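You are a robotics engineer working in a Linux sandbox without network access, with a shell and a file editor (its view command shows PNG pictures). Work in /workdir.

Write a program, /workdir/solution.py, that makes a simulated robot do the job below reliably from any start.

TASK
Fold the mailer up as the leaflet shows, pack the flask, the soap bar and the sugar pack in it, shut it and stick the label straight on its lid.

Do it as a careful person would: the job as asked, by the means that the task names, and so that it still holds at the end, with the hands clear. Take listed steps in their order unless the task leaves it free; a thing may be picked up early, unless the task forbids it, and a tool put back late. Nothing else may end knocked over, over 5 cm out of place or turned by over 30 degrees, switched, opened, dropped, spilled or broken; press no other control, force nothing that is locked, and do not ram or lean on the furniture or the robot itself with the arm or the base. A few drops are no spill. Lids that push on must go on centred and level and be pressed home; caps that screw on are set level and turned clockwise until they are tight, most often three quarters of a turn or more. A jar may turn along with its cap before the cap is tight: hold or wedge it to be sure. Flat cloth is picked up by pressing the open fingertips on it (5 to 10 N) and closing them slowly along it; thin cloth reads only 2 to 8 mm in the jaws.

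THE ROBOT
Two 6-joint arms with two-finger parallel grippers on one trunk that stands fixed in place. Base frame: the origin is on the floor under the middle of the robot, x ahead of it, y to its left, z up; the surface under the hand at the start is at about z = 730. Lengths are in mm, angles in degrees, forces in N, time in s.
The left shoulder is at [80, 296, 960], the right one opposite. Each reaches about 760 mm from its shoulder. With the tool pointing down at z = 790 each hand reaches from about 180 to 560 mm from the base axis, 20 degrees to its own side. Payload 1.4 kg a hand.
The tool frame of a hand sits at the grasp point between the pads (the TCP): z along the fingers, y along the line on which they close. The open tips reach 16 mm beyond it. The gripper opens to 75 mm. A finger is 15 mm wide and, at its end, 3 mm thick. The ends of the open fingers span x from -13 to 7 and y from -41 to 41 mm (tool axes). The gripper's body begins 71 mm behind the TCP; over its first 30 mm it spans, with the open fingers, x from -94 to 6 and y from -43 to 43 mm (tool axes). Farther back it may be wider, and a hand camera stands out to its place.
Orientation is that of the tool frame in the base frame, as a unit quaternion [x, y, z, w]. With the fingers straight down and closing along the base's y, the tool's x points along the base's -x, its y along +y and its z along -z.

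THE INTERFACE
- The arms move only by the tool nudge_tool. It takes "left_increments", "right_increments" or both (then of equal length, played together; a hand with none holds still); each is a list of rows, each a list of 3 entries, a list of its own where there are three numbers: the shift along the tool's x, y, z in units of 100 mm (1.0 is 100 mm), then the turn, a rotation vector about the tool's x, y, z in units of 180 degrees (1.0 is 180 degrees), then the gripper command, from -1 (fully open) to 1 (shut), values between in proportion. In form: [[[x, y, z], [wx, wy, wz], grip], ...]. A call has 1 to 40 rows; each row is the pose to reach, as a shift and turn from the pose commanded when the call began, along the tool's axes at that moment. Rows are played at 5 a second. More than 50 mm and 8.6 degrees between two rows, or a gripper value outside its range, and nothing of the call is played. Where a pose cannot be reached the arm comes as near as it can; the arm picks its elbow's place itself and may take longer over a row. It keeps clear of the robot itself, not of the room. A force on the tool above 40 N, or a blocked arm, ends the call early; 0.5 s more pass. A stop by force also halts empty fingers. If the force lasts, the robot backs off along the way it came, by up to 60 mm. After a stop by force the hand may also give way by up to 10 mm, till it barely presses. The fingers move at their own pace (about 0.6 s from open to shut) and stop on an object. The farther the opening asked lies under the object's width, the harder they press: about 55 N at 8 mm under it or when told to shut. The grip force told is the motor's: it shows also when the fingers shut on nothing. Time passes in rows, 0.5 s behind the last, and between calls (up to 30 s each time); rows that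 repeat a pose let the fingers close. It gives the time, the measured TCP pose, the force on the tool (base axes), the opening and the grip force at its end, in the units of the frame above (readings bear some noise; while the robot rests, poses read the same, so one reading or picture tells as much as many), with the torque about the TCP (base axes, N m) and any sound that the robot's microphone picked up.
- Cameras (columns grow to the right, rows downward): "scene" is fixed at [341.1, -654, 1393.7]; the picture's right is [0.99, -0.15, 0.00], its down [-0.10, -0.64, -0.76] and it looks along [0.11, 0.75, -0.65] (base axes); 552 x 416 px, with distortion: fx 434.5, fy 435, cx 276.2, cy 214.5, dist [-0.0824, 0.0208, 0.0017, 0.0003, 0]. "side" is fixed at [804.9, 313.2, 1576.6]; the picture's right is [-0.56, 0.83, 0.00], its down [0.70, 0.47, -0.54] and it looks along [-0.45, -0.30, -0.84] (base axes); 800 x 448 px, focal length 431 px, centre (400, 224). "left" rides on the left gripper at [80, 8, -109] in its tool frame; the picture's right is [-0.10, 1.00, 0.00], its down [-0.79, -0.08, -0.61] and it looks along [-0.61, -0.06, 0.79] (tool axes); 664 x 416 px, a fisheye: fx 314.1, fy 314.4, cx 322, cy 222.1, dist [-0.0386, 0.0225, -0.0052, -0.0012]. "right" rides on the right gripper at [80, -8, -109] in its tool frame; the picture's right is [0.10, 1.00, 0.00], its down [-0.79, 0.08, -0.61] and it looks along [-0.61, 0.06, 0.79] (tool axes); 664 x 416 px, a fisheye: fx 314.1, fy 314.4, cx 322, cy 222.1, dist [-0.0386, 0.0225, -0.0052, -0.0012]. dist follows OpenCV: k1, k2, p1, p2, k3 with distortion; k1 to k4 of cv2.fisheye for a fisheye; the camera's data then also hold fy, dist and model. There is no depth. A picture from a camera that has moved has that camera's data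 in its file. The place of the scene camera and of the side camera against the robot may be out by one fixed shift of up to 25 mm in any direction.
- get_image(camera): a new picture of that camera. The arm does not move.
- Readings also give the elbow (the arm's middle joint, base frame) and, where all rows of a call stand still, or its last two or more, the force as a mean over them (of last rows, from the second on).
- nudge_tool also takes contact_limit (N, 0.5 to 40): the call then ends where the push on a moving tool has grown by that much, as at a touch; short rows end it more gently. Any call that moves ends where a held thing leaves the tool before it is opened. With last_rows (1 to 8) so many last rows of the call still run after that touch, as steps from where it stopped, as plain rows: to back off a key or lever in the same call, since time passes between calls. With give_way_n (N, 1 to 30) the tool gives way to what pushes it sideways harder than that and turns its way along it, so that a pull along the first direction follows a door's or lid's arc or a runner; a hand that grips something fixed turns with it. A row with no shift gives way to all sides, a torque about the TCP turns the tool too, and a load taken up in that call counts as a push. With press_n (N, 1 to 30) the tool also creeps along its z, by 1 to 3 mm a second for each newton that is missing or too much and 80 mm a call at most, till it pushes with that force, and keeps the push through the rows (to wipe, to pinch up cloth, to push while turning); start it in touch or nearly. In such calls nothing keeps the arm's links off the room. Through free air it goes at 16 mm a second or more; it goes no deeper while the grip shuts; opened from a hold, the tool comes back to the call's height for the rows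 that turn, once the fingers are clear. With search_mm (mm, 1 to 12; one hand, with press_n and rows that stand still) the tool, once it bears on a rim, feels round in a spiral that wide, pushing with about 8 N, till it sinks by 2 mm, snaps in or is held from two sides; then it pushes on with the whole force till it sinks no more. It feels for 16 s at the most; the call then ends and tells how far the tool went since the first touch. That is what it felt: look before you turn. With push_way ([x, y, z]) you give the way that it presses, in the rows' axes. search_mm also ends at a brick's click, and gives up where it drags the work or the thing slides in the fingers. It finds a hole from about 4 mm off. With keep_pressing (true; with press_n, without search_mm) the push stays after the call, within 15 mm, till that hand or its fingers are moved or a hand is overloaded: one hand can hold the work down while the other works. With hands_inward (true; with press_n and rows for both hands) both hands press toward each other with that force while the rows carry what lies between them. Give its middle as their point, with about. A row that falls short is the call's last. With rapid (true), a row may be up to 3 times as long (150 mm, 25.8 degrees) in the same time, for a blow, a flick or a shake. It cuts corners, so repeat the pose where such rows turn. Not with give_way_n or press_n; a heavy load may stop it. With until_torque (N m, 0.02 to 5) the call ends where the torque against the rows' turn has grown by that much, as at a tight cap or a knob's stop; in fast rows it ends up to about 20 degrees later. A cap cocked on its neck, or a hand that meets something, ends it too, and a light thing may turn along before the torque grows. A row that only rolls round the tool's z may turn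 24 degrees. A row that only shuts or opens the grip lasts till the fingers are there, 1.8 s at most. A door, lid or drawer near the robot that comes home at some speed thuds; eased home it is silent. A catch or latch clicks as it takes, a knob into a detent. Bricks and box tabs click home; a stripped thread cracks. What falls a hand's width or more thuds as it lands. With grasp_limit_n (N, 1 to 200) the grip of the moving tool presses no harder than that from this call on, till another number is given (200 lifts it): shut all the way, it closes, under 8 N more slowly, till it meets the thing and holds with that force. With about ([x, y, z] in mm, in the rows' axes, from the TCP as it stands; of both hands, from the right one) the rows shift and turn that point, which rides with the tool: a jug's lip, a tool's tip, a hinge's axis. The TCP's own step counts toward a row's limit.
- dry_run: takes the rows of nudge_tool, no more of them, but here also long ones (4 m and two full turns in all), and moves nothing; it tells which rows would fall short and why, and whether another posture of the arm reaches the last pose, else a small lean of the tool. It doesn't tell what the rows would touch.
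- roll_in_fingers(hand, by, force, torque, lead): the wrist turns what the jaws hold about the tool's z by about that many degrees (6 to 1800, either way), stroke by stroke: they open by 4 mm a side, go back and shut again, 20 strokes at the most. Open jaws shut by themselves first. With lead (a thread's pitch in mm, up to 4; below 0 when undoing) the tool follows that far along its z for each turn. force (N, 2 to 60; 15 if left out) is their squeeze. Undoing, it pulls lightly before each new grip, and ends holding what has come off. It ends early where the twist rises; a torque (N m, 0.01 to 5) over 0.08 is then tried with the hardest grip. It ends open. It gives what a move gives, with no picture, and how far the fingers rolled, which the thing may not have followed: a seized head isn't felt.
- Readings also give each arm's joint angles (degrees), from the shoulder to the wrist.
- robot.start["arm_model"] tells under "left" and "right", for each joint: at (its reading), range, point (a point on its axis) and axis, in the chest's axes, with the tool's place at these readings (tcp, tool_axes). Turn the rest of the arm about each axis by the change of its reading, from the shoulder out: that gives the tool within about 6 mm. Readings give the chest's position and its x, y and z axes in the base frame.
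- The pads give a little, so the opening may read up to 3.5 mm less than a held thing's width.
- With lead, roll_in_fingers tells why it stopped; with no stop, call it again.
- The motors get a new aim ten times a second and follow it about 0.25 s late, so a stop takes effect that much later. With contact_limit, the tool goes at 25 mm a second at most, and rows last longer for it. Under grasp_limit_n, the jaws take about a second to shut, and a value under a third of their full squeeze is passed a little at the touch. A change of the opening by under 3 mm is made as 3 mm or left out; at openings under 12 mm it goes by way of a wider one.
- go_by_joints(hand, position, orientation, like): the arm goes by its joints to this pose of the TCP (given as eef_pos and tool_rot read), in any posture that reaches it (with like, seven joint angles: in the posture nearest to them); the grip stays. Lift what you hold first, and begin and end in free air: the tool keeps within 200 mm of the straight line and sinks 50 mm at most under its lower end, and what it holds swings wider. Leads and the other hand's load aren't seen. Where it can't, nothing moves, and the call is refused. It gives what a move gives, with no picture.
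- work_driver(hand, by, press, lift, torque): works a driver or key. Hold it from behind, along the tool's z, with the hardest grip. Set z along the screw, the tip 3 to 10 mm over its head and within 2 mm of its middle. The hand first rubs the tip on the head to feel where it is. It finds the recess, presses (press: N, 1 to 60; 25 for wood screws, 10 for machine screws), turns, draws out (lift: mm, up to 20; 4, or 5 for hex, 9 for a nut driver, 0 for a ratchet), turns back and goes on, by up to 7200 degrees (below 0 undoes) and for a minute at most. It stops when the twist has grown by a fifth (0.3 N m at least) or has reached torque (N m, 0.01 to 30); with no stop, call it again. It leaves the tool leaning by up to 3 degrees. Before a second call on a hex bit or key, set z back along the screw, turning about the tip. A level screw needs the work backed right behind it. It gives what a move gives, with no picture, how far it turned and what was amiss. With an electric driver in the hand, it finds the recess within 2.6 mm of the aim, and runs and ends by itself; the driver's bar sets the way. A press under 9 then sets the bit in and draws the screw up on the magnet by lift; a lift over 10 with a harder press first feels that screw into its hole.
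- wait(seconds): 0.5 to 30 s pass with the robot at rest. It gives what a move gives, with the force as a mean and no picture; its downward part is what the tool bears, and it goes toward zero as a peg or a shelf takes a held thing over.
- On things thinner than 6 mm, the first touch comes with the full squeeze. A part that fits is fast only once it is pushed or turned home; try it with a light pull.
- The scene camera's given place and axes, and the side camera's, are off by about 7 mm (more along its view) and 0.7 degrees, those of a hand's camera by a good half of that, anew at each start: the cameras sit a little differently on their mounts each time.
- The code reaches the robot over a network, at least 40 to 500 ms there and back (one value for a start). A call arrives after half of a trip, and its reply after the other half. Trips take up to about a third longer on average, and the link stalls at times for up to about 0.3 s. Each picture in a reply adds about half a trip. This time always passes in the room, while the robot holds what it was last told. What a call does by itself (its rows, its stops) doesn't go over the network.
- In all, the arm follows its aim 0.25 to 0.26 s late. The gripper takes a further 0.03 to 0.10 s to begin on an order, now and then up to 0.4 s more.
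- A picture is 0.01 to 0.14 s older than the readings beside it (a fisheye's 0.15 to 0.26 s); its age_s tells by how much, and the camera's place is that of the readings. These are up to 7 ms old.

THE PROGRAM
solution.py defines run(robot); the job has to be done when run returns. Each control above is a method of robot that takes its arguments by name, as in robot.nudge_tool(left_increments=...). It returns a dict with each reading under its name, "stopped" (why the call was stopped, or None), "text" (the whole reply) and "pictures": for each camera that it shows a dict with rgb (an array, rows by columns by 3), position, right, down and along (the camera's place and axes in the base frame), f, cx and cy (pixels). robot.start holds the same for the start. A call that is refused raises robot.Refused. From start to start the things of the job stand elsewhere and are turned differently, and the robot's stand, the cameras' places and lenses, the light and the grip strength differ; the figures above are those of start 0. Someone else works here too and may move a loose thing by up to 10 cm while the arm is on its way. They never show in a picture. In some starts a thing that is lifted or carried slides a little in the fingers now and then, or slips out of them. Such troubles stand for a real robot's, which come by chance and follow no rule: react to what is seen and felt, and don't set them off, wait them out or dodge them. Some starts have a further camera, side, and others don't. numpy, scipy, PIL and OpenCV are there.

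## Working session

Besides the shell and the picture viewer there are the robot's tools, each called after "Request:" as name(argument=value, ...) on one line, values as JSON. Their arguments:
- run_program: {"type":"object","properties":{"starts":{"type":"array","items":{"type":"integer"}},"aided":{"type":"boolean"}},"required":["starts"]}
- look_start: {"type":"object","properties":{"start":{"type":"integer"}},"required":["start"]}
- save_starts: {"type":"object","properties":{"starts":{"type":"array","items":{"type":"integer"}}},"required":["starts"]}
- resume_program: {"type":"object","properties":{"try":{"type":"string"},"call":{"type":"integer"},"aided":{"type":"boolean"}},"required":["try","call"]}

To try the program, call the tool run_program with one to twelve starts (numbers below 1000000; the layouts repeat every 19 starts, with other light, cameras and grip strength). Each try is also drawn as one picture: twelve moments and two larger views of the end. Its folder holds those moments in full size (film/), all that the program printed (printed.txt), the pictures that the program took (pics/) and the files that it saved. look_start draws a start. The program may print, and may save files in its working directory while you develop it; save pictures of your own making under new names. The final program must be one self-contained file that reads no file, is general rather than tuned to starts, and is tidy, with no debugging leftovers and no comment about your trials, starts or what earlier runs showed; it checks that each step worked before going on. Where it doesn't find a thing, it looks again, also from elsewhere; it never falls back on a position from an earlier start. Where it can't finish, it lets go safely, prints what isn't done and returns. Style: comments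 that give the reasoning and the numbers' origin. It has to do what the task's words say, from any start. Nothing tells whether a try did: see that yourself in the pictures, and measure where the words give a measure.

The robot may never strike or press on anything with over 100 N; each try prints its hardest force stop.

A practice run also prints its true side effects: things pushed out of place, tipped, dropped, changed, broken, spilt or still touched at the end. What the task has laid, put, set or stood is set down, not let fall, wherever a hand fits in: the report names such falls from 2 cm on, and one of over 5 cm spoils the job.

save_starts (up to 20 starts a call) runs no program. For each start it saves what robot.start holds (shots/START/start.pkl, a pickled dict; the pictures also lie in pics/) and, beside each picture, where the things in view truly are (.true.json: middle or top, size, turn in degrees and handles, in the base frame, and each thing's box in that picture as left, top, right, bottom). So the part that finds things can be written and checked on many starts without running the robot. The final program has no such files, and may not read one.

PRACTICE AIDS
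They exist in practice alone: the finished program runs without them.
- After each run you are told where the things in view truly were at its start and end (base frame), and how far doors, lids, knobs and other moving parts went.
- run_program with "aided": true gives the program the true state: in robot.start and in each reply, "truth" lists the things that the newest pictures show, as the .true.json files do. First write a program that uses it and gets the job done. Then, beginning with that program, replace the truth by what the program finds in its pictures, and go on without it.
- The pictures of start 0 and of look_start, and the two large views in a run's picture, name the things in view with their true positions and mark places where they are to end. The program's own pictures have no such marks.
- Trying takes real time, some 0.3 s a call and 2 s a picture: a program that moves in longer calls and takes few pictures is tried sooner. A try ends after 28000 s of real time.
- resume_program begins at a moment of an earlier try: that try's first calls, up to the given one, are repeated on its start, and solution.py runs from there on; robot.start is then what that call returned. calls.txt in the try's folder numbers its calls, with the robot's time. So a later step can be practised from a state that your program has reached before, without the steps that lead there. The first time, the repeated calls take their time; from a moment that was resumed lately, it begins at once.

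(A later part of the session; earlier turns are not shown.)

```bash
cd /workdir && cat >> src/find.py <<'E'


# What things look like from above: rectangles (x from, x to, y from, y to; mm) of white-balanced colour,
# the first being their surroundings. The print reads along x.
WOOD, FEEDER, PAPER = (112, 120, 112), (70, 72, 80), (215, 215, 210)
LOOKS = {
    'flask': (((-55, 55, -30, 30), WOOD), ((-46.5, 29.5, -21.5, 21.5), (205, 203, 178)),
              ((-37, 22, 0, 16.5), (115, 165, 115)), ((29.5, 46.5, -8, 8), (55, 145, 70))),
    'soap bar': (((-45, 45, -31, 31), WOOD), ((-37, 37, -23, 0), (215, 160, 175)), ((-37, 37, 0, 23), (205, 105, 140))),
    'sugar pack': (((-43, 43, -32, 32), WOOD), ((-35, 35, -24, 0), (205, 135, 45)), ((-35, 35, 0, 24), (170, 100, 60))),
    'label': (((-54, 54, -33, 38), WOOD), ((-54, 54, 2, 38), FEEDER), ((-42.5, 42.5, -23, 23), PAPER),
              ((11, 36, -15, 3), (125, 125, 122))),
}
ITEMS = {'flask': (93, 44, 20), 'soap bar': (74, 46, 20), 'sugar pack': (70, 48, 20)}
FEEDER_SIZE = (120, 118, 75)        # its middle lies 59 mm behind the label's


def tones(colour):
    """Two hues and the brightness, on scales on which a change of light is a mere offset."""
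    red, green, blue = np.moveaxis(np.log(colour + 15.0), -1, 0)
    return np.float32(np.stack([1.5 * (red - green), blue - green, 0.6 * green], -1))


def match(picture, looks, T, reach, step, turns):
    """Lay a thing's looks over the picture, in the plane of pose T: up to `reach` from T and at these turns.
    Returns the best correlation and the pose that gives it."""
    x0, x1, y0, y1 = looks[0][0]
    xs, ys = np.arange(x0, x1, step), np.arange(y0, y1, step)
    drawing = np.full((len(xs), len(ys), 3), looks[0][1], float)
    for (a, b, c, d), colour in looks[1:]:
        share = np.outer(*[np.clip(np.minimum(v - low, high - v) / step + 0.5, 0, 1) for v, low, high in ((xs, a, b), (ys, c, d))])
        drawing += share[..., None] * (colour - drawing)
    template = tones(drawing)
    energy = np.sum((template - template.mean((0, 1))) ** 2)
    half = int((reach + np.hypot(x1, y1)) / step)
    span = np.arange(-half, half + 1) * step
    grid = plane(T, span, span)
    colours, seen = picture.sample(grid, cv2.blur(picture.colour, (3, 3)))
    colours[~seen | (picture.sample(grid, picture.covered)[0] > 0)] = looks[0][1]
    view, best = tones(colours), (0, T)
    for turn in turns:
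        turned = cv2.warpAffine(view, cv2.getRotationMatrix2D((half, half), -turn, 1), view.shape[:2], borderMode=cv2.BORDER_REPLICATE)
        contrast = cv2.matchTemplate(turned, template, cv2.TM_CCOEFF) / energy
        scores = cv2.matchTemplate(turned, template, cv2.TM_CCOEFF_NORMED) * np.clip(contrast / 0.6, 0, 1)
        i, j = np.unravel_index(scores.argmax(), scores.shape)
        if scores[i, j] > best[0]:
            best = scores[i, j], T @ pose(R=rot('z', turn)) @ pose([span[i] - x0, span[j] - y0, 0])
    return best


def find(picture, looks, T, reach):
    """As match, at all turns, from coarse to fine."""
    score, T = match(picture, looks, T, reach, 4, np.arange(0.0, 360, 10))
    for reach, step, turns in ((8, 1.5, np.arange(-9, 9.1, 1.5)), (3, 0.6, np.arange(-2, 2.1, 0.5))):
        score, T = match(picture, looks, T, reach, step, turns)
    return score, T
E
cat > /tmp/t1.py <<'E'
import sys,time; sys.path.insert(0,'/workdir/tools')
from lib import *
t0=time.time()
for r in every(64):
    res={k:[] for k in LOOKS}; bad={k:0 for k in LOOKS}
    for n,b,p,ex,T in looks(r,'x'):
        if not 40<n<56: continue
        for k in LOOKS:
            t=T[k]; sc,F=find(p,LOOKS[k],pose([420,0,805 if k=='label' else 750]),600); e=F[:2,3]-t['centre'][:2]; dy=wrap(np.degrees(np.arctan2(F[1,0],F[0,0]))-t['yaw'])
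            if np.hypot(*e)<30: res[k].append(f'{p.name[0]}{sc*100:.0f}({e[0]:.0f},{e[1]:.0f},{dy:.0f})')
            else: bad[k]=max(bad[k],sc)
    for k in LOOKS: print(r,k[:5],*res[k],f'bad {bad[k]*100:.0f}')
print(time.time()-t0)
E
python3 /tmp/t1.py
```

```text
64:1 flask l84(-3,-1,-1) r43(2,-21,-14) s55(1,-9,-1) bad 14
64:1 soap  r29(-8,12,169) s40(-5,7,-180) r27(1,11,-177) bad 48
64:1 sugar l43(-5,-13,-0) l76(-2,-4,-1) s33(-0,-2,1) bad 26
64:1 label l71(-8,12,-178) r78(-4,-2,-180) s89(-2,-4,-0) r78(-1,-7,179) bad 68
64:4 flask l81(-3,-3,-2) l80(-1,-2,-0) r43(-9,-14,12) s53(-1,-1,-6) bad 11
64:4 soap  bad 68
64:4 sugar r48(-15,-26,1) s37(-1,1,-5) bad 47
64:4 label l82(-5,-7,-2) l82(-4,-3,-2) r84(-4,-3,179) bad 71
64:7 flask l73(7,0,2) bad 15
64:7 soap  l72(5,-1,0) r33(5,-6,1) r32(7,-3,-8) bad 58
64:7 sugar l63(5,1,-0) l30(6,0,-0) bad 38
64:7 label r84(4,-2,-1) s74(4,-0,1) bad 69
64:10 flask l81(4,-2,0) r28(7,7,-7) r35(0,-11,-8) s60(3,1,5) l21(3,-0,-6) bad 12
64:10 soap  l50(7,-5,0) r23(15,-10,-170) s42(4,1,1) l28(19,7,-169) bad 56
64:10 sugar l54(-10,0,12) r33(-6,-21,170) s44(-1,4,-0) bad 36
64:10 label l81(6,-6,-2) r85(5,-0,-1) bad 74
64:15 flask l78(9,-3,-1) l57(12,-4,-2) r28(10,-9,-10) s21(13,-7,-6) bad 16
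64:15 soap  l59(-15,-1,-165) l62(12,-5,-1) r40(10,-4,-0) r42(8,-10,-0) l38(10,-3,-2) bad 37
64:15 sugar l56(11,-2,-1) s27(15,-25,2) bad 16
64:15 label r87(7,-1,-1) bad 71
226.76061820983887
```

```bash
cd /workdir && wc -l src/*.py tools/*.py exp/common.py exp/c1.py exp/h*.py && cat src/base.py src/cam.py src/model.py
```

```text
   121 src/arm.py
    96 src/base.py
   280 src/bot.py
    67 src/cam.py
    65 src/dev.py
    85 src/find.py
   429 src/fold.py
   119 src/model.py
   112 src/shape.py
   206 src/track.py
    26 tools/an1.py
    11 tools/build.py
    61 tools/bundle.py
    41 tools/cal1.py
    35 tools/cal2.py
    32 tools/carve.py
    23 tools/guard.py
    15 tools/guard2.py
    14 tools/lg.py
    98 tools/lib.py
    37 tools/mock.py
    17 tools/pics.py
     2 tools/show.py
    10 tools/tips.py
     8 tools/walls.py
     4 tools/where.py
    30 exp/common.py
    14 exp/c1.py
    12 exp/h1.py
    18 exp/h2.py
     4 exp/h3.py
    13 exp/h4.py
     8 exp/h5.py
  2113 total
import re

import cv2
import numpy as np
from scipy.ndimage import gaussian_filter1d
from scipy.optimize import least_squares
from scipy.spatial import cKDTree
from scipy.spatial.distance import cdist
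from scipy.spatial.transform import Rotation

HANDS = ('left', 'right')
TABLE = 730.0
TIP = np.array([0, 0, 16.0])           # between the fingers' ends, in the tool frame
DOWN = np.diag([-1.0, 1.0, -1.0])      # tool pointing down, camera towards the robot


class Failure(Exception):
    """A step could not be done or did not hold."""


# ---------------------------------------------------------------- geometry

def from_rotvec(w):
    return cv2.Rodrigues(np.asarray(w, float))[0]


def rotvec(R):
    return Rotation.from_matrix(R).as_rotvec()


def rot(axis, deg):
    return from_rotvec(np.eye(3)['xyz'.index(axis)] * np.radians(deg))


def pose(p=(0, 0, 0), R=None):
    T = np.eye(4)
    T[:3, 3] = p
    if R is not None:
        T[:3, :3] = R
    return T


def twist(v):
    """A small pose from a shift (mm) and a rotation vector (degrees)."""
    return pose(v[:3], from_rotvec(np.radians(v[3:])))


def untwist(T):
    return np.r_[T[:3, 3], np.degrees(rotvec(T[:3, :3]))]


def turn_about(point, axis, deg):
    R = from_rotvec(np.asarray(axis, float) * np.radians(deg))
    return pose(point - R @ point, R)


def inv(T):
    return pose(-T[:3, :3].T @ T[:3, 3], T[:3, :3].T)


def apply(T, pts):
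    return np.asarray(pts, float) @ T[:3, :3].T + T[:3, 3]


def unit(v):
    v = np.asarray(v, float)
    return v / (np.linalg.norm(v, axis=-1, keepdims=True) + 1e-12)


def between(A, B, t):
    R = A[:3, :3] @ from_rotvec(t * rotvec(A[:3, :3].T @ B[:3, :3]))
    return pose(A[:3, 3] + t * (B[:3, 3] - A[:3, 3]), R)


def gap(A, B):
    """Distance (mm) and angle (degrees) between two poses."""
    cosine = (np.trace(A[:3, :3].T @ B[:3, :3]) - 1) / 2
    return np.linalg.norm(A[:3, 3] - B[:3, 3]), np.degrees(np.arccos(np.clip(cosine, -1, 1)))


def wrap(deg):
    return (deg + 180) % 360 - 180


def cos(deg):
    return np.cos(np.radians(deg))


def sin(deg):
    return np.sin(np.radians(deg))


def upright(bearing, pitch=0.0, lean=0.0):
    """A hand's orientation. Its camera side points to this bearing (0 is x) and is
    lowered by pitch; lean then tips the whole hand about that bearing, to the right as seen along it."""
    return rot('z', bearing) @ rot('x', lean) @ rot('y', pitch) @ np.diag([1.0, -1.0, -1.0])


class Picture:
    """One camera picture with its lens; T is the camera's pose (x right, y down, z along)."""

    def __init__(self, name, data):
        self.name = name
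        self.rgb = np.ascontiguousarray(data['rgb'])
        self.f = np.array([data['f'], data.get('fy', data['f'])], float)
        self.c = np.array([data['cx'], data['cy']], float)
        self.model = data.get('model', 'pinhole')
        self.dist = np.array(data.get('dist', np.zeros(5)), float)
        axes = np.array([data['right'], data['down'], data['along']], float).T
        self.given = pose(data['position'], Rotation.from_matrix(axes).as_matrix())
        self.T = self.given
        self.size = np.array(self.rgb.shape[1::-1])

    def pixels(self, pts):
        """Pixels of points given in the camera's frame, and which of them fall in the picture."""
        x, y, z = np.moveaxis(pts, -1, 0)
        k = self.dist
        if self.model == 'fisheye':
            r = np.hypot(x, y) + 1e-9
            t = np.arctan2(r, z)
            ok = t < 1.08
            t2 = np.minimum(t, 1.5) ** 2
            s = t * (1 + t2 * (k[0] + t2 * (k[1] + t2 * (k[2] + t2 * k[3])))) / r
            uv = np.stack([x * s, y * s], -1)
        else:
            ok = z > 10
            x, y = x / np.maximum(z, 10), y / np.maximum(z, 10)
            r2 = np.minimum(x * x + y * y, 1.5)
            s = 1 + r2 * (k[0] + r2 * (k[1] + r2 * k[4]))
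            uv = np.stack([x * s + 2 * k[2] * x * y + k[3] * (r2 + 2 * x * x),
                           y * s + k[2] * (r2 + 2 * y * y) + 2 * k[3] * x * y], -1)
        uv = uv * self.f + self.c
        return uv, ok & np.all((uv >= 0) & (uv <= self.size - 1), -1)

    def project(self, pts, T=None):
        return self.pixels(apply(inv(self.T if T is None else T), pts))

    def rays(self, uv):
        """Unit rays, in the camera's frame, through these pixels."""
        d = (np.asarray(uv, float) - self.c) / self.f
        k = self.dist
        if self.model == 'fisheye':
            r = np.linalg.norm(d, axis=-1) + 1e-9
            t = r.copy()
            for _ in range(6):
                t2 = t * t
                t = r / (1 + t2 * (k[0] + t2 * (k[1] + t2 * (k[2] + t2 * k[3]))))
            return np.concatenate([d * (np.sin(t) / r)[..., None], np.cos(t)[..., None]], -1)
        p = np.concatenate([d, np.ones(d.shape[:-1] + (1,))], -1)
        for _ in range(6):
            p[..., :2] -= ((self.pixels(p * 100)[0] - self.c) / self.f - d)
        return p / np.linalg.norm(p, axis=-1, keepdims=True)

    def on_plane(self, uv, z):
        """Where the rays through these pixels meet the level plane at height z."""
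        d = self.rays(uv) @ self.T[:3, :3].T
        return self.T[:3, 3] + d * ((z - self.T[2, 3]) / np.minimum(d[..., 2:], -1e-3))

    def sample(self, pts, image=None):
        """The picture's colours at a grid of base-frame points, and which of them it shows."""
        uv, ok = self.project(pts)
        uv = uv.astype(np.float32)
        return cv2.remap(self.rgb if image is None else image, uv[..., 0], uv[..., 1], cv2.INTER_LINEAR), ok


# ---------------------------------------------------------------- the mailer
# Mailer frame: origin under the middle of the floor panel, X to the right, Y to the back, Z up.
# Outlines are those of the flat blank in mm, measured in rectified close-up pictures.

CARD = 3.0


class Panel:
    """A rigid piece of the blank, hinged to its parent along a crease."""

    def __init__(self, parent, at, out, outline):
        self.parent = parent
        self.out = np.array([*out, 0.0])                 # from the crease into the panel
        self.at = self.out * at + [0, 0, CARD / 2]       # a point on the crease
        self.axis = np.cross(self.out, [0, 0, 1.0])      # a positive turn raises the panel
        self.outline = np.array(outline, float)
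        if cv2.contourArea(self.outline.astype(np.float32), True) < 0:
            self.outline = self.outline[::-1]


def make_panels():
    def across(half):
        return half + [(-x, y) for x, y in half[::-1]]

    def along(half):
        return half + [(x, -y) for x, y in half[::-1]]

    panels = {
        'floor': Panel(None, 0, (0, 1), across([(103.3, -59), (103.3, 59)])),
        'front': Panel('floor', 59, (0, -1), across([(100.7, -59), (100.7, -122), (11, -122), (7.7, -114.3), (1, -111.1)])),
        'back': Panel('floor', 59, (0, 1), across([(100.7, 59), (100.7, 122)])),
        'lid': Panel('back', 122, (0, 1), across([(93.2, 122), (93.2, 237.3)])),
        'tuck': Panel('lid', 237.3, (0, 1), across([(88.3, 237.3), (88.3, 274.8), (85.6, 284.7), (78.4, 292), (68.4, 294.6)])),
    }
    ear = [(100.7, 62.3), (151.3, 62.3), (155.3, 66.2), (155.3, 104.2), (130.4, 118), (100.7, 119.8)]
    wing = [(93.2, 125), (99.2, 125.5), (111.1, 130.4), (129, 147.3), (146.6, 173.1), (146.6, 211.5), (93.2, 230.6)]
    for side, s in (('left', -1), ('right', 1)):
        for name, parent, at, outline in (
                ('front ear', 'front', 99.9, [(x, -y) for x, y in ear]),
                ('back ear', 'back', 99.9, ear),
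                ('wing', 'lid', 92.1, wing),
                ('outer', 'floor', 103.3, along([(103.3, 60.5), (166.3, 60.5)])),
                ('top', side + ' outer', 166.3, along([(166.3, 56.5), (173.1, 56.4)])),
                ('inner', side + ' top', 173.1, along([(173.1, 56.4), (235, 53.4)]))):
            panels[side + ' ' + name] = Panel(parent, at, (s, 0), [(s * x, y) for x, y in outline])
    return panels


PANELS = make_panels()
CREASES = list(PANELS)[1:]
SLOTS = [[(sx * x, sy * y) for x, y in ((95, 18.6), (95, 43.4), (99.5, 43.4), (99.5, 18.6))]
         for sx in (-1, 1) for sy in (-1, 1)]


def panel_poses(M, angles):
    """Where each panel's flat outline has got to, for the mailer's pose and its crease angles."""
    poses = {'floor': M}
    for name in CREASES:
        p = PANELS[name]
        poses[name] = poses[p.parent] @ turn_about(p.at, p.axis, angles.get(name, 0.0))
    return poses


def inside(polygon, pts):
    """Even-odd test of many points against one polygon."""
    x, y = pts[..., 0], pts[..., 1]
    result = np.zeros(x.shape, bool)
    for (x0, y0), (x1, y1) in zip(polygon, np.roll(polygon, -1, 0)):
        if y0 != y1:
            result ^= ((y0 > y) != (y1 > y)) & (x < x0 + (y - y0) * (x1 - x0) / (y1 - y0))
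    return result


def make_edges(step=4.0):
    """Points along all panel borders: panel number, place, outward normal."""
    rows = []
    for k, (name, panel) in enumerate(PANELS.items()):
        loops = [panel.outline]
        if name == 'floor':
            loops += [Panel(None, 0, (0, 1), slot).outline[::-1] for slot in SLOTS]
        for loop in loops:
            for a, b in zip(loop, np.roll(loop, -1, 0)):
                length = np.linalg.norm(b - a)
                d = (b - a) / length
                if length > 4:
                    n = max(int(length / step), 1)
                    rows += [[k, *(a + (b - a) * (i + 0.5) / n), d[1], -d[0]] for i in range(n)]
    rows = np.array(rows)
    return rows[:, 0].astype(int), rows[:, 1:3], rows[:, 3:5]


def make_rim(outline, step=25):
    """Points round a panel, close enough together for the fisheye's bent lines."""
    return np.vstack([np.linspace([*a, CARD / 2], [*b, CARD / 2], int(np.linalg.norm(b - a) / step) + 1, endpoint=False)
                      for a, b in zip(outline, np.roll(outline, -1, 0))])


EDGE_PANEL, EDGE_AT, EDGE_OUT = make_edges()
RIMS = {name: make_rim(panel.outline) for name, panel in PANELS.items()}


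def first_hit(poses, eye, pts):
    """For rays from the eye through pts: how far off the nearest panel is met, and which (-1: none)."""
    rays = unit(pts - eye)
    best = np.full(len(pts), np.inf)
    which = np.full(len(pts), -1)
    for k, (name, panel) in enumerate(PANELS.items()):
        T = poses[name]
        e = (eye - T[:3, 3]) @ T[:3, :3]
        d = rays @ T[:3, :3]
        t = ((CARD if e[2] > CARD / 2 else 0) - e[2]) / np.where(np.abs(d[:, 2]) < 1e-9, 1e-9, d[:, 2])
        at = e[:2] + d[:, :2] * t[:, None]
        hit = (t > 0) & (t < best) & inside(panel.outline, at)
        if name == 'floor':
            hit &= ~inside(SLOTS[-1], np.abs(at))
        best[hit], which[hit] = t[hit], k
    return best, which
```

```bash
cd /workdir && cat src/bot.py
```

```text
# ---------------------------------------------------------------- moving

UP = np.array([0, 0, 1.0])
PRESS = -12.5 * UP      # N; with the card's friction of 0.35 it holds the blank against the creases' 3 N
LEVERS = (8, 8, 7, 5, 4, 2.5)       # about how far the hand moves (mm) for a degree of each joint


class Stopped(Failure):
    """The robot ended a move early."""


def other(hand):
    return HANDS[hand == 'left']


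class Bot:
    """Moves the hands along true poses, making up for the arms' errors, softness and friction."""

    def __init__(self, robot):
        self.robot = robot
        self.arms = {hand: Arm(robot.start, hand) for hand in HANDS}
        self.tracker = Tracker(self.arms)
        self.things = {}            # name: Block
        self.gains = {}             # each camera's white balance
        self.clicks = 0
        self.read(robot.start)

    def read(self, reply):
        self.reply = reply
        self.clicks += str(reply.get('heard')).count('click')
        for arm in self.arms.values():
            arm.take_reading(reply)

    def anchor(self, hand):
        """Rows count from the robot's last command, which is not known at the start or after a stop.
        A move by the joints, to where the hand already is, sets it."""
        arm = self.arms[hand]
        T = arm.read_pose(arm.goal)
        self.robot.go_by_joints(hand=hand, position=T[:3, 3].tolist(), like=np.insert(arm.goal, 2, 0).tolist(),
                                orientation=Rotation.from_matrix(T[:3, :3]).as_quat().tolist())
        arm.told, arm.adrift = arm.goal, False
        self.read(self.robot.wait(seconds=0.5))

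    def picture(self, name, data=None):
        picture = Picture(name, data or self.robot.get_image(camera=name)['pictures'][name])
        if name in HANDS:
            picture.q, picture.way = self.arms[name].q, self.arms[name].way
        picture.T = self.tracker.camera(picture)[0]
        picture.colour = picture.rgb * self.gains.get(name, np.float32(1))
        picture.covered = np.zeros(picture.rgb.shape[:2], np.uint8)
        for arm in self.arms.values():
            draw_arm(picture.covered, picture, arm)
        return picture

    def look(self, *names, moved=0, changed=None):
        """Take pictures and bring the mailer's state up to date. It may have moved by about so many mm,
        and these creases are now expected at these angles. Returns how many edge points fit."""
        pictures = [self.picture(name) for name in names]
        self.tracker.loosen(moved, changed or {})
        self.tracker.search(pictures)
        return sum(self.tracker.observe(picture) for picture in pictures)

    def send(self, hand, table, carrying=False, **options):
        """Play rows of commanded joint angles and opening, split where they pass the robot's 50 mm and 8.6 degrees."""
        arm = self.arms[hand]
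        table = np.vstack([[*arm.told, arm.opening], table])
        poses = [arm.read_pose(row[:6]) for row in table]
        parts = [int(np.divide(gap(A, B), (45, 7.5)).max()) + 1 for A, B in zip(poses, poses[1:])]
        at = np.concatenate([i + np.arange(1, n + 1) / n for i, n in enumerate(parts)])
        table = np.array([np.interp(at, np.arange(len(table)), column) for column in table.T]).T
        back, rows = inv(poses[0]), []
        for row in table[:40]:
            step = untwist(back @ arm.read_pose(row[:6]))
            rows.append([(step[:3] / 100).tolist(), (step[3:] / 180).tolist(), 1 - row[6] / 37.5])
        self.read(self.robot.nudge_tool(**{hand + '_increments': rows}, **options))
        stopped = self.reply['stopped'] or ''
        number = re.search(r'row (\d+)', stopped)
        done = int(number[1]) if number else len(rows)
        arm.told, arm.opening = table[done - 1, :6], float(table[done - 1, 6])
        if stopped or 'out of reach' in self.reply['text']:
            idle = self.arms[other(hand)]
            kept = [*idle.told, idle.opening]
            for one in (arm, idle) if stopped else (arm,):
                one.told, one.adrift = one.q, True      # the robot now holds the poses that it has got to
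            # Card that slides along the pads also counts as a thing that has left the tool.
            if carrying or 'left the tool' not in stopped:
                arm.goal, arm.push, idle.push = arm.q, np.zeros(6), np.zeros(6)
                raise Stopped(f'the {hand} hand was stopped ({stopped or "out of reach"})')
            if idle.push.any():
                self.send(idle.hand, [kept])
            done -= 1
        if done < len(table):
            self.send(hand, table[done:], carrying, **options)

    def follow(self, hand, joints, openings, push=None, point=TIP, hold=2, **options):
        """Run through these joint angles, each command ahead by the joint's friction lag. The joints are
        springs, so a push (N, at this point of the tool) is made by commanding them further still."""
        arm = self.arms[hand]
        commands, reached = [], arm.q
        for k, q in enumerate(joints):
            way = np.clip((q - reached) / 0.15, -1, 1)
            reached = np.where(np.abs(way) == 1, q, reached)
            share = min((k + 1) / min(len(joints), 4), 1)
            wanted = np.zeros(6) if push is None else arm.give(q, np.asarray(push, float), point)
            command = q + way * np.where(way > 0, arm.lag[1], arm.lag[0]) + (1 - share) * arm.push + share * wanted
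            commands.append(np.clip(command, arm.range[:, 0] + 0.5, arm.range[:, 1] - 0.5))
        arm.goal, arm.push = joints[-1], wanted
        table = np.c_[commands, np.clip(openings, 0, 75)]
        self.send(hand, np.vstack([table] + [table[-1:]] * hold), **options)

    def here(self, hand):
        return self.arms[hand].true_pose(self.arms[hand].goal, 0)

    def go(self, hand, *path, opening=None, speed=20, **options):
        """Lead the hand through these poses in straight lines; speed is in mm per row (5 rows a second).
        The opening is one value, set at once, or a list with a value for each pose."""
        arm = self.arms[hand]
        path = [self.here(hand), *path]
        opening = arm.opening if opening is None else opening
        stops = [opening] * len(path) if np.isscalar(opening) else [arm.opening, *opening]
        joints, openings = [], []
        for A, B, a, b in zip(path, path[1:], stops, stops[1:]):
            length, angle = gap(A, B)
            count = int(max(length / speed, abs(b - a) / speed, angle / min(5, speed / 2))) + 1
            if len(path) == 2 and (arm.push.any() or options.get('push') is not None):
                count = max(count, 4)
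            for t in np.arange(1, count + 1) / count:
                joints.append(arm.solve(between(A, B, t)))
                openings.append(a + t * (b - a))
        worst = min(joints, key=arm.leeway)
        if arm.leeway(worst) < -2:
            raise Failure(f'the {hand} hand cannot reach that far (joints {worst.round()})')
        self.follow(hand, joints, openings, **options)

    def creep(self, hand, T, back):
        """Come to a pose in two equal legs from `back` away; the first shows how far each joint trails here."""
        arm = self.arms[hand]
        self.go(hand, pose(back) @ T, hold=0)
        before = arm.goal
        self.go(hand, pose(np.divide(back, 2)) @ T, speed=6)
        for j in np.flatnonzero(np.abs(arm.goal - before) > 0.4):
            forward = arm.goal[j] > before[j]
            arm.lag[int(forward), j] = np.clip((arm.told[j] - arm.q[j]) * (1 if forward else -1), 0.2, 2)
        self.go(hand, T, speed=6)

    # ------------------------------------------------------------ keeping clear

    def posture(self, hand, T=None, opening=None, tip=None):
        """An arm's balls, as commanded and as they truly are: now, or with its hand at T and, if a tip
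        is given, pressing down with it."""
        arm = self.arms[hand]
        if T is None:
            return balls(arm, arm.told, arm.opening), placed(arm, arm.goal, arm.opening)[1]
        q = arm.solve(T, 0)
        read, true = placed(arm, q, opening, T)
        return read if tip is None else balls(arm, q + arm.give(q, PRESS, tip), opening), true

    def spare(self, body, beside=None, card=None, touching=False, but=()):
        """The room (mm) that an arm has beyond what it needs: from the robot's stand, the table, the things
        on it, the other arm (beside) and the card (a k-d tree). Touching lets the fingers off the last and the table."""
        read, true = body
        free = true[2 * len(ROUGH_FINGER):] if touching else true
        room = [np.maximum(read[:, 0] - PLATFORM[0], read[:, 2] - PLATFORM[1]) - read[:, 3], free[:, 2] - free[:, 3] - TABLE - 8]
        room += [thing.distance(true[:, :3]) - true[:, 3] - 8 for name, thing in self.things.items() if name not in but]
        if beside is not None:
            room += [distance(read, beside[0]) - GUARD, distance(true, beside[1]) - 15]
        if card is not None:
            room.append(card.query(free[:, :3], distance_upper_bound=120)[0] - free[:, 3] - (4 if touching else 12))
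        return min(np.min(r) for r in room)

    def card(self, angles=None, M=None):
        return cKDTree(card_points(self.tracker.M if M is None else M, {**self.tracker.angles, **(angles or {})}))

    def rate(self, hand, keys, beside=None, cards=None):
        """How well a hand fits these poses and openings: 1 with room to spare, below 0 not at all."""
        arm, worst = self.arms[hand], 1.0
        for key in keys:
            worst = min(worst, (arm.leeway(arm.solve(key[0], 0)) - 1.5) / 10)
        for key, card in zip(keys, cards or [None] * len(keys)):
            if worst > -0.5:
                worst = min(worst, self.spare(self.posture(hand, *key), beside, card, touching=True) / 15)
        return worst

    def choose(self, options, rating, what):
        """The first of the options that is about as good as the best."""
        scores = []
        for option in options:
            scores.append(rating(*option))
            if scores[-1] > 0.8:
                break
        if max(scores) < -0.25:
            raise Failure(f'no hand can get at {what}')
        return options[int(np.argmax(scores))]

    def travel(self, hand, T, opening=None, but=(), speed=30):
        """Go to T through free air, by the joints, round whatever is in the way."""
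        arm = self.arms[hand]
        if arm.adrift:
            self.anchor(hand)
        opening = arm.opening if opening is None else opening
        start, end = arm.goal, arm.solve(T)
        if arm.leeway(end) < -2:
            raise Failure(f'the {hand} hand cannot reach that far (joints {end.round()})')
        beside, card, wide = self.posture(other(hand)), self.card(), max(opening, arm.opening)

        def spare(q):
            return self.spare(placed(arm, q, wide), beside, card, but=but)

        def steps(a, b, size):
            return np.linspace(a, b, int(np.abs((b - a) * LEVERS).max() / size) + 2)[1:]

        def raised(q, by):
            return arm.solve(pose([0, 0, by]) @ arm.true_pose(q, 0))

        def routes():
            yield []
            for by in (40, 90, 150):
                yield from ([raised(start, by)], [raised(end, by)], [raised(start, by), raised(end, by)])
            chance = np.random.default_rng(0)
            for k in range(400):
                ways = [raised(q, chance.uniform(0, 120)) + chance.normal(0, 5 + k / 20, 6) for q in (start, end)]
                yield ways if k % 2 else [sum(ways) / 2]

        def needed(q):
            # Where the hand starts or ends close to something, the way must lead straight off it.
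            return min([0] + [room + 0.2 * np.abs((q - at) * LEVERS).max() for at, room in ends]) - 2

        ends = [(q, spare(q)) for q in (start, end)]
        for ways in routes():
            stops = [start, *ways, end]
            if all(arm.leeway(q) > 0 for q in ways) and all(
                    spare(q) > needed(q) for a, b in zip(stops, stops[1:]) for q in steps(a, b, 15)):
                joints = np.vstack([steps(a, b, speed) for a, b in zip(stops, stops[1:])])
                return self.follow(hand, list(joints), [opening] * len(joints))
        raise Failure(f'the {hand} hand finds no free way')

    def park(self, hand):
        T = pose([310, 380 if hand == 'left' else -380, 970], DOWN)
        if gap(T, self.arms[hand].true_pose())[0] > 30:
            self.travel(hand, T)

    # ------------------------------------------------------------ getting one's bearings

    # Poses of the left hand (the right one's mirror them) from which it looks at the blank: x, y from the blank,
    # height, and bearing, pitch and lean. They work each joint through the range in which it is used later.
    VIEWS = ((330, 60, 210, 180, 0, 0), (450, 220, 150, 90, 25, 0), (330, 130, 140, 180, 10, 40), (340, 60, 130, 100, 25, 30),
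             (400, 40, 130, 220, -10, 0), (330, 90, 130, 180, 20, -20), (420, 200, 140, 80, 0, -20))

    def find_mailer(self):
        """Find the blank, and measure each arm's errors on it."""
        for hand in HANDS:
            self.park(hand)
        score, M = max((find_blank(self.picture(name)) for name in ('scene', *HANDS)), key=lambda found: found[0])
        if score < 0.3:
            raise Failure('the flat mailer is not to be seen')
        self.tracker.put(M)
        self.first_look('scene')
        for hand, s in zip(HANDS, (1, -1)):
            good = 0
            for x, y, z, bearing, pitch, lean in self.VIEWS:
                T = pose([x, s * (y + np.clip(s * self.tracker.M[1, 3], 0, 120)), TABLE + z], upright(s * bearing, pitch, s * lean))
                if self.rate(hand, [(T, 75)]) > 0:
                    self.travel(hand, T, 75)
                    good += bool(self.look(hand) if good > 2 else self.first_look(hand))
            if good < 3:
                raise Failure(f'the {hand} camera does not make out the mailer')
            self.park(hand)

    def first_look(self, name):
        """A look from a camera whose place is so uncertain that the blank has to be searched for."""
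        picture = self.picture(name)
        score, M = find_blank(picture)
        off = gap(M, self.tracker.M) if score else (np.inf, 0)
        if off[0] < 120 and off[1] < 15:
            picture.T = self.tracker.M @ inv(M) @ picture.T
            self.gains[name] = white_balance(picture, card_points(self.tracker.M, {}))
            picture.colour = picture.rgb * self.gains[name]
        return self.tracker.observe(picture)
```

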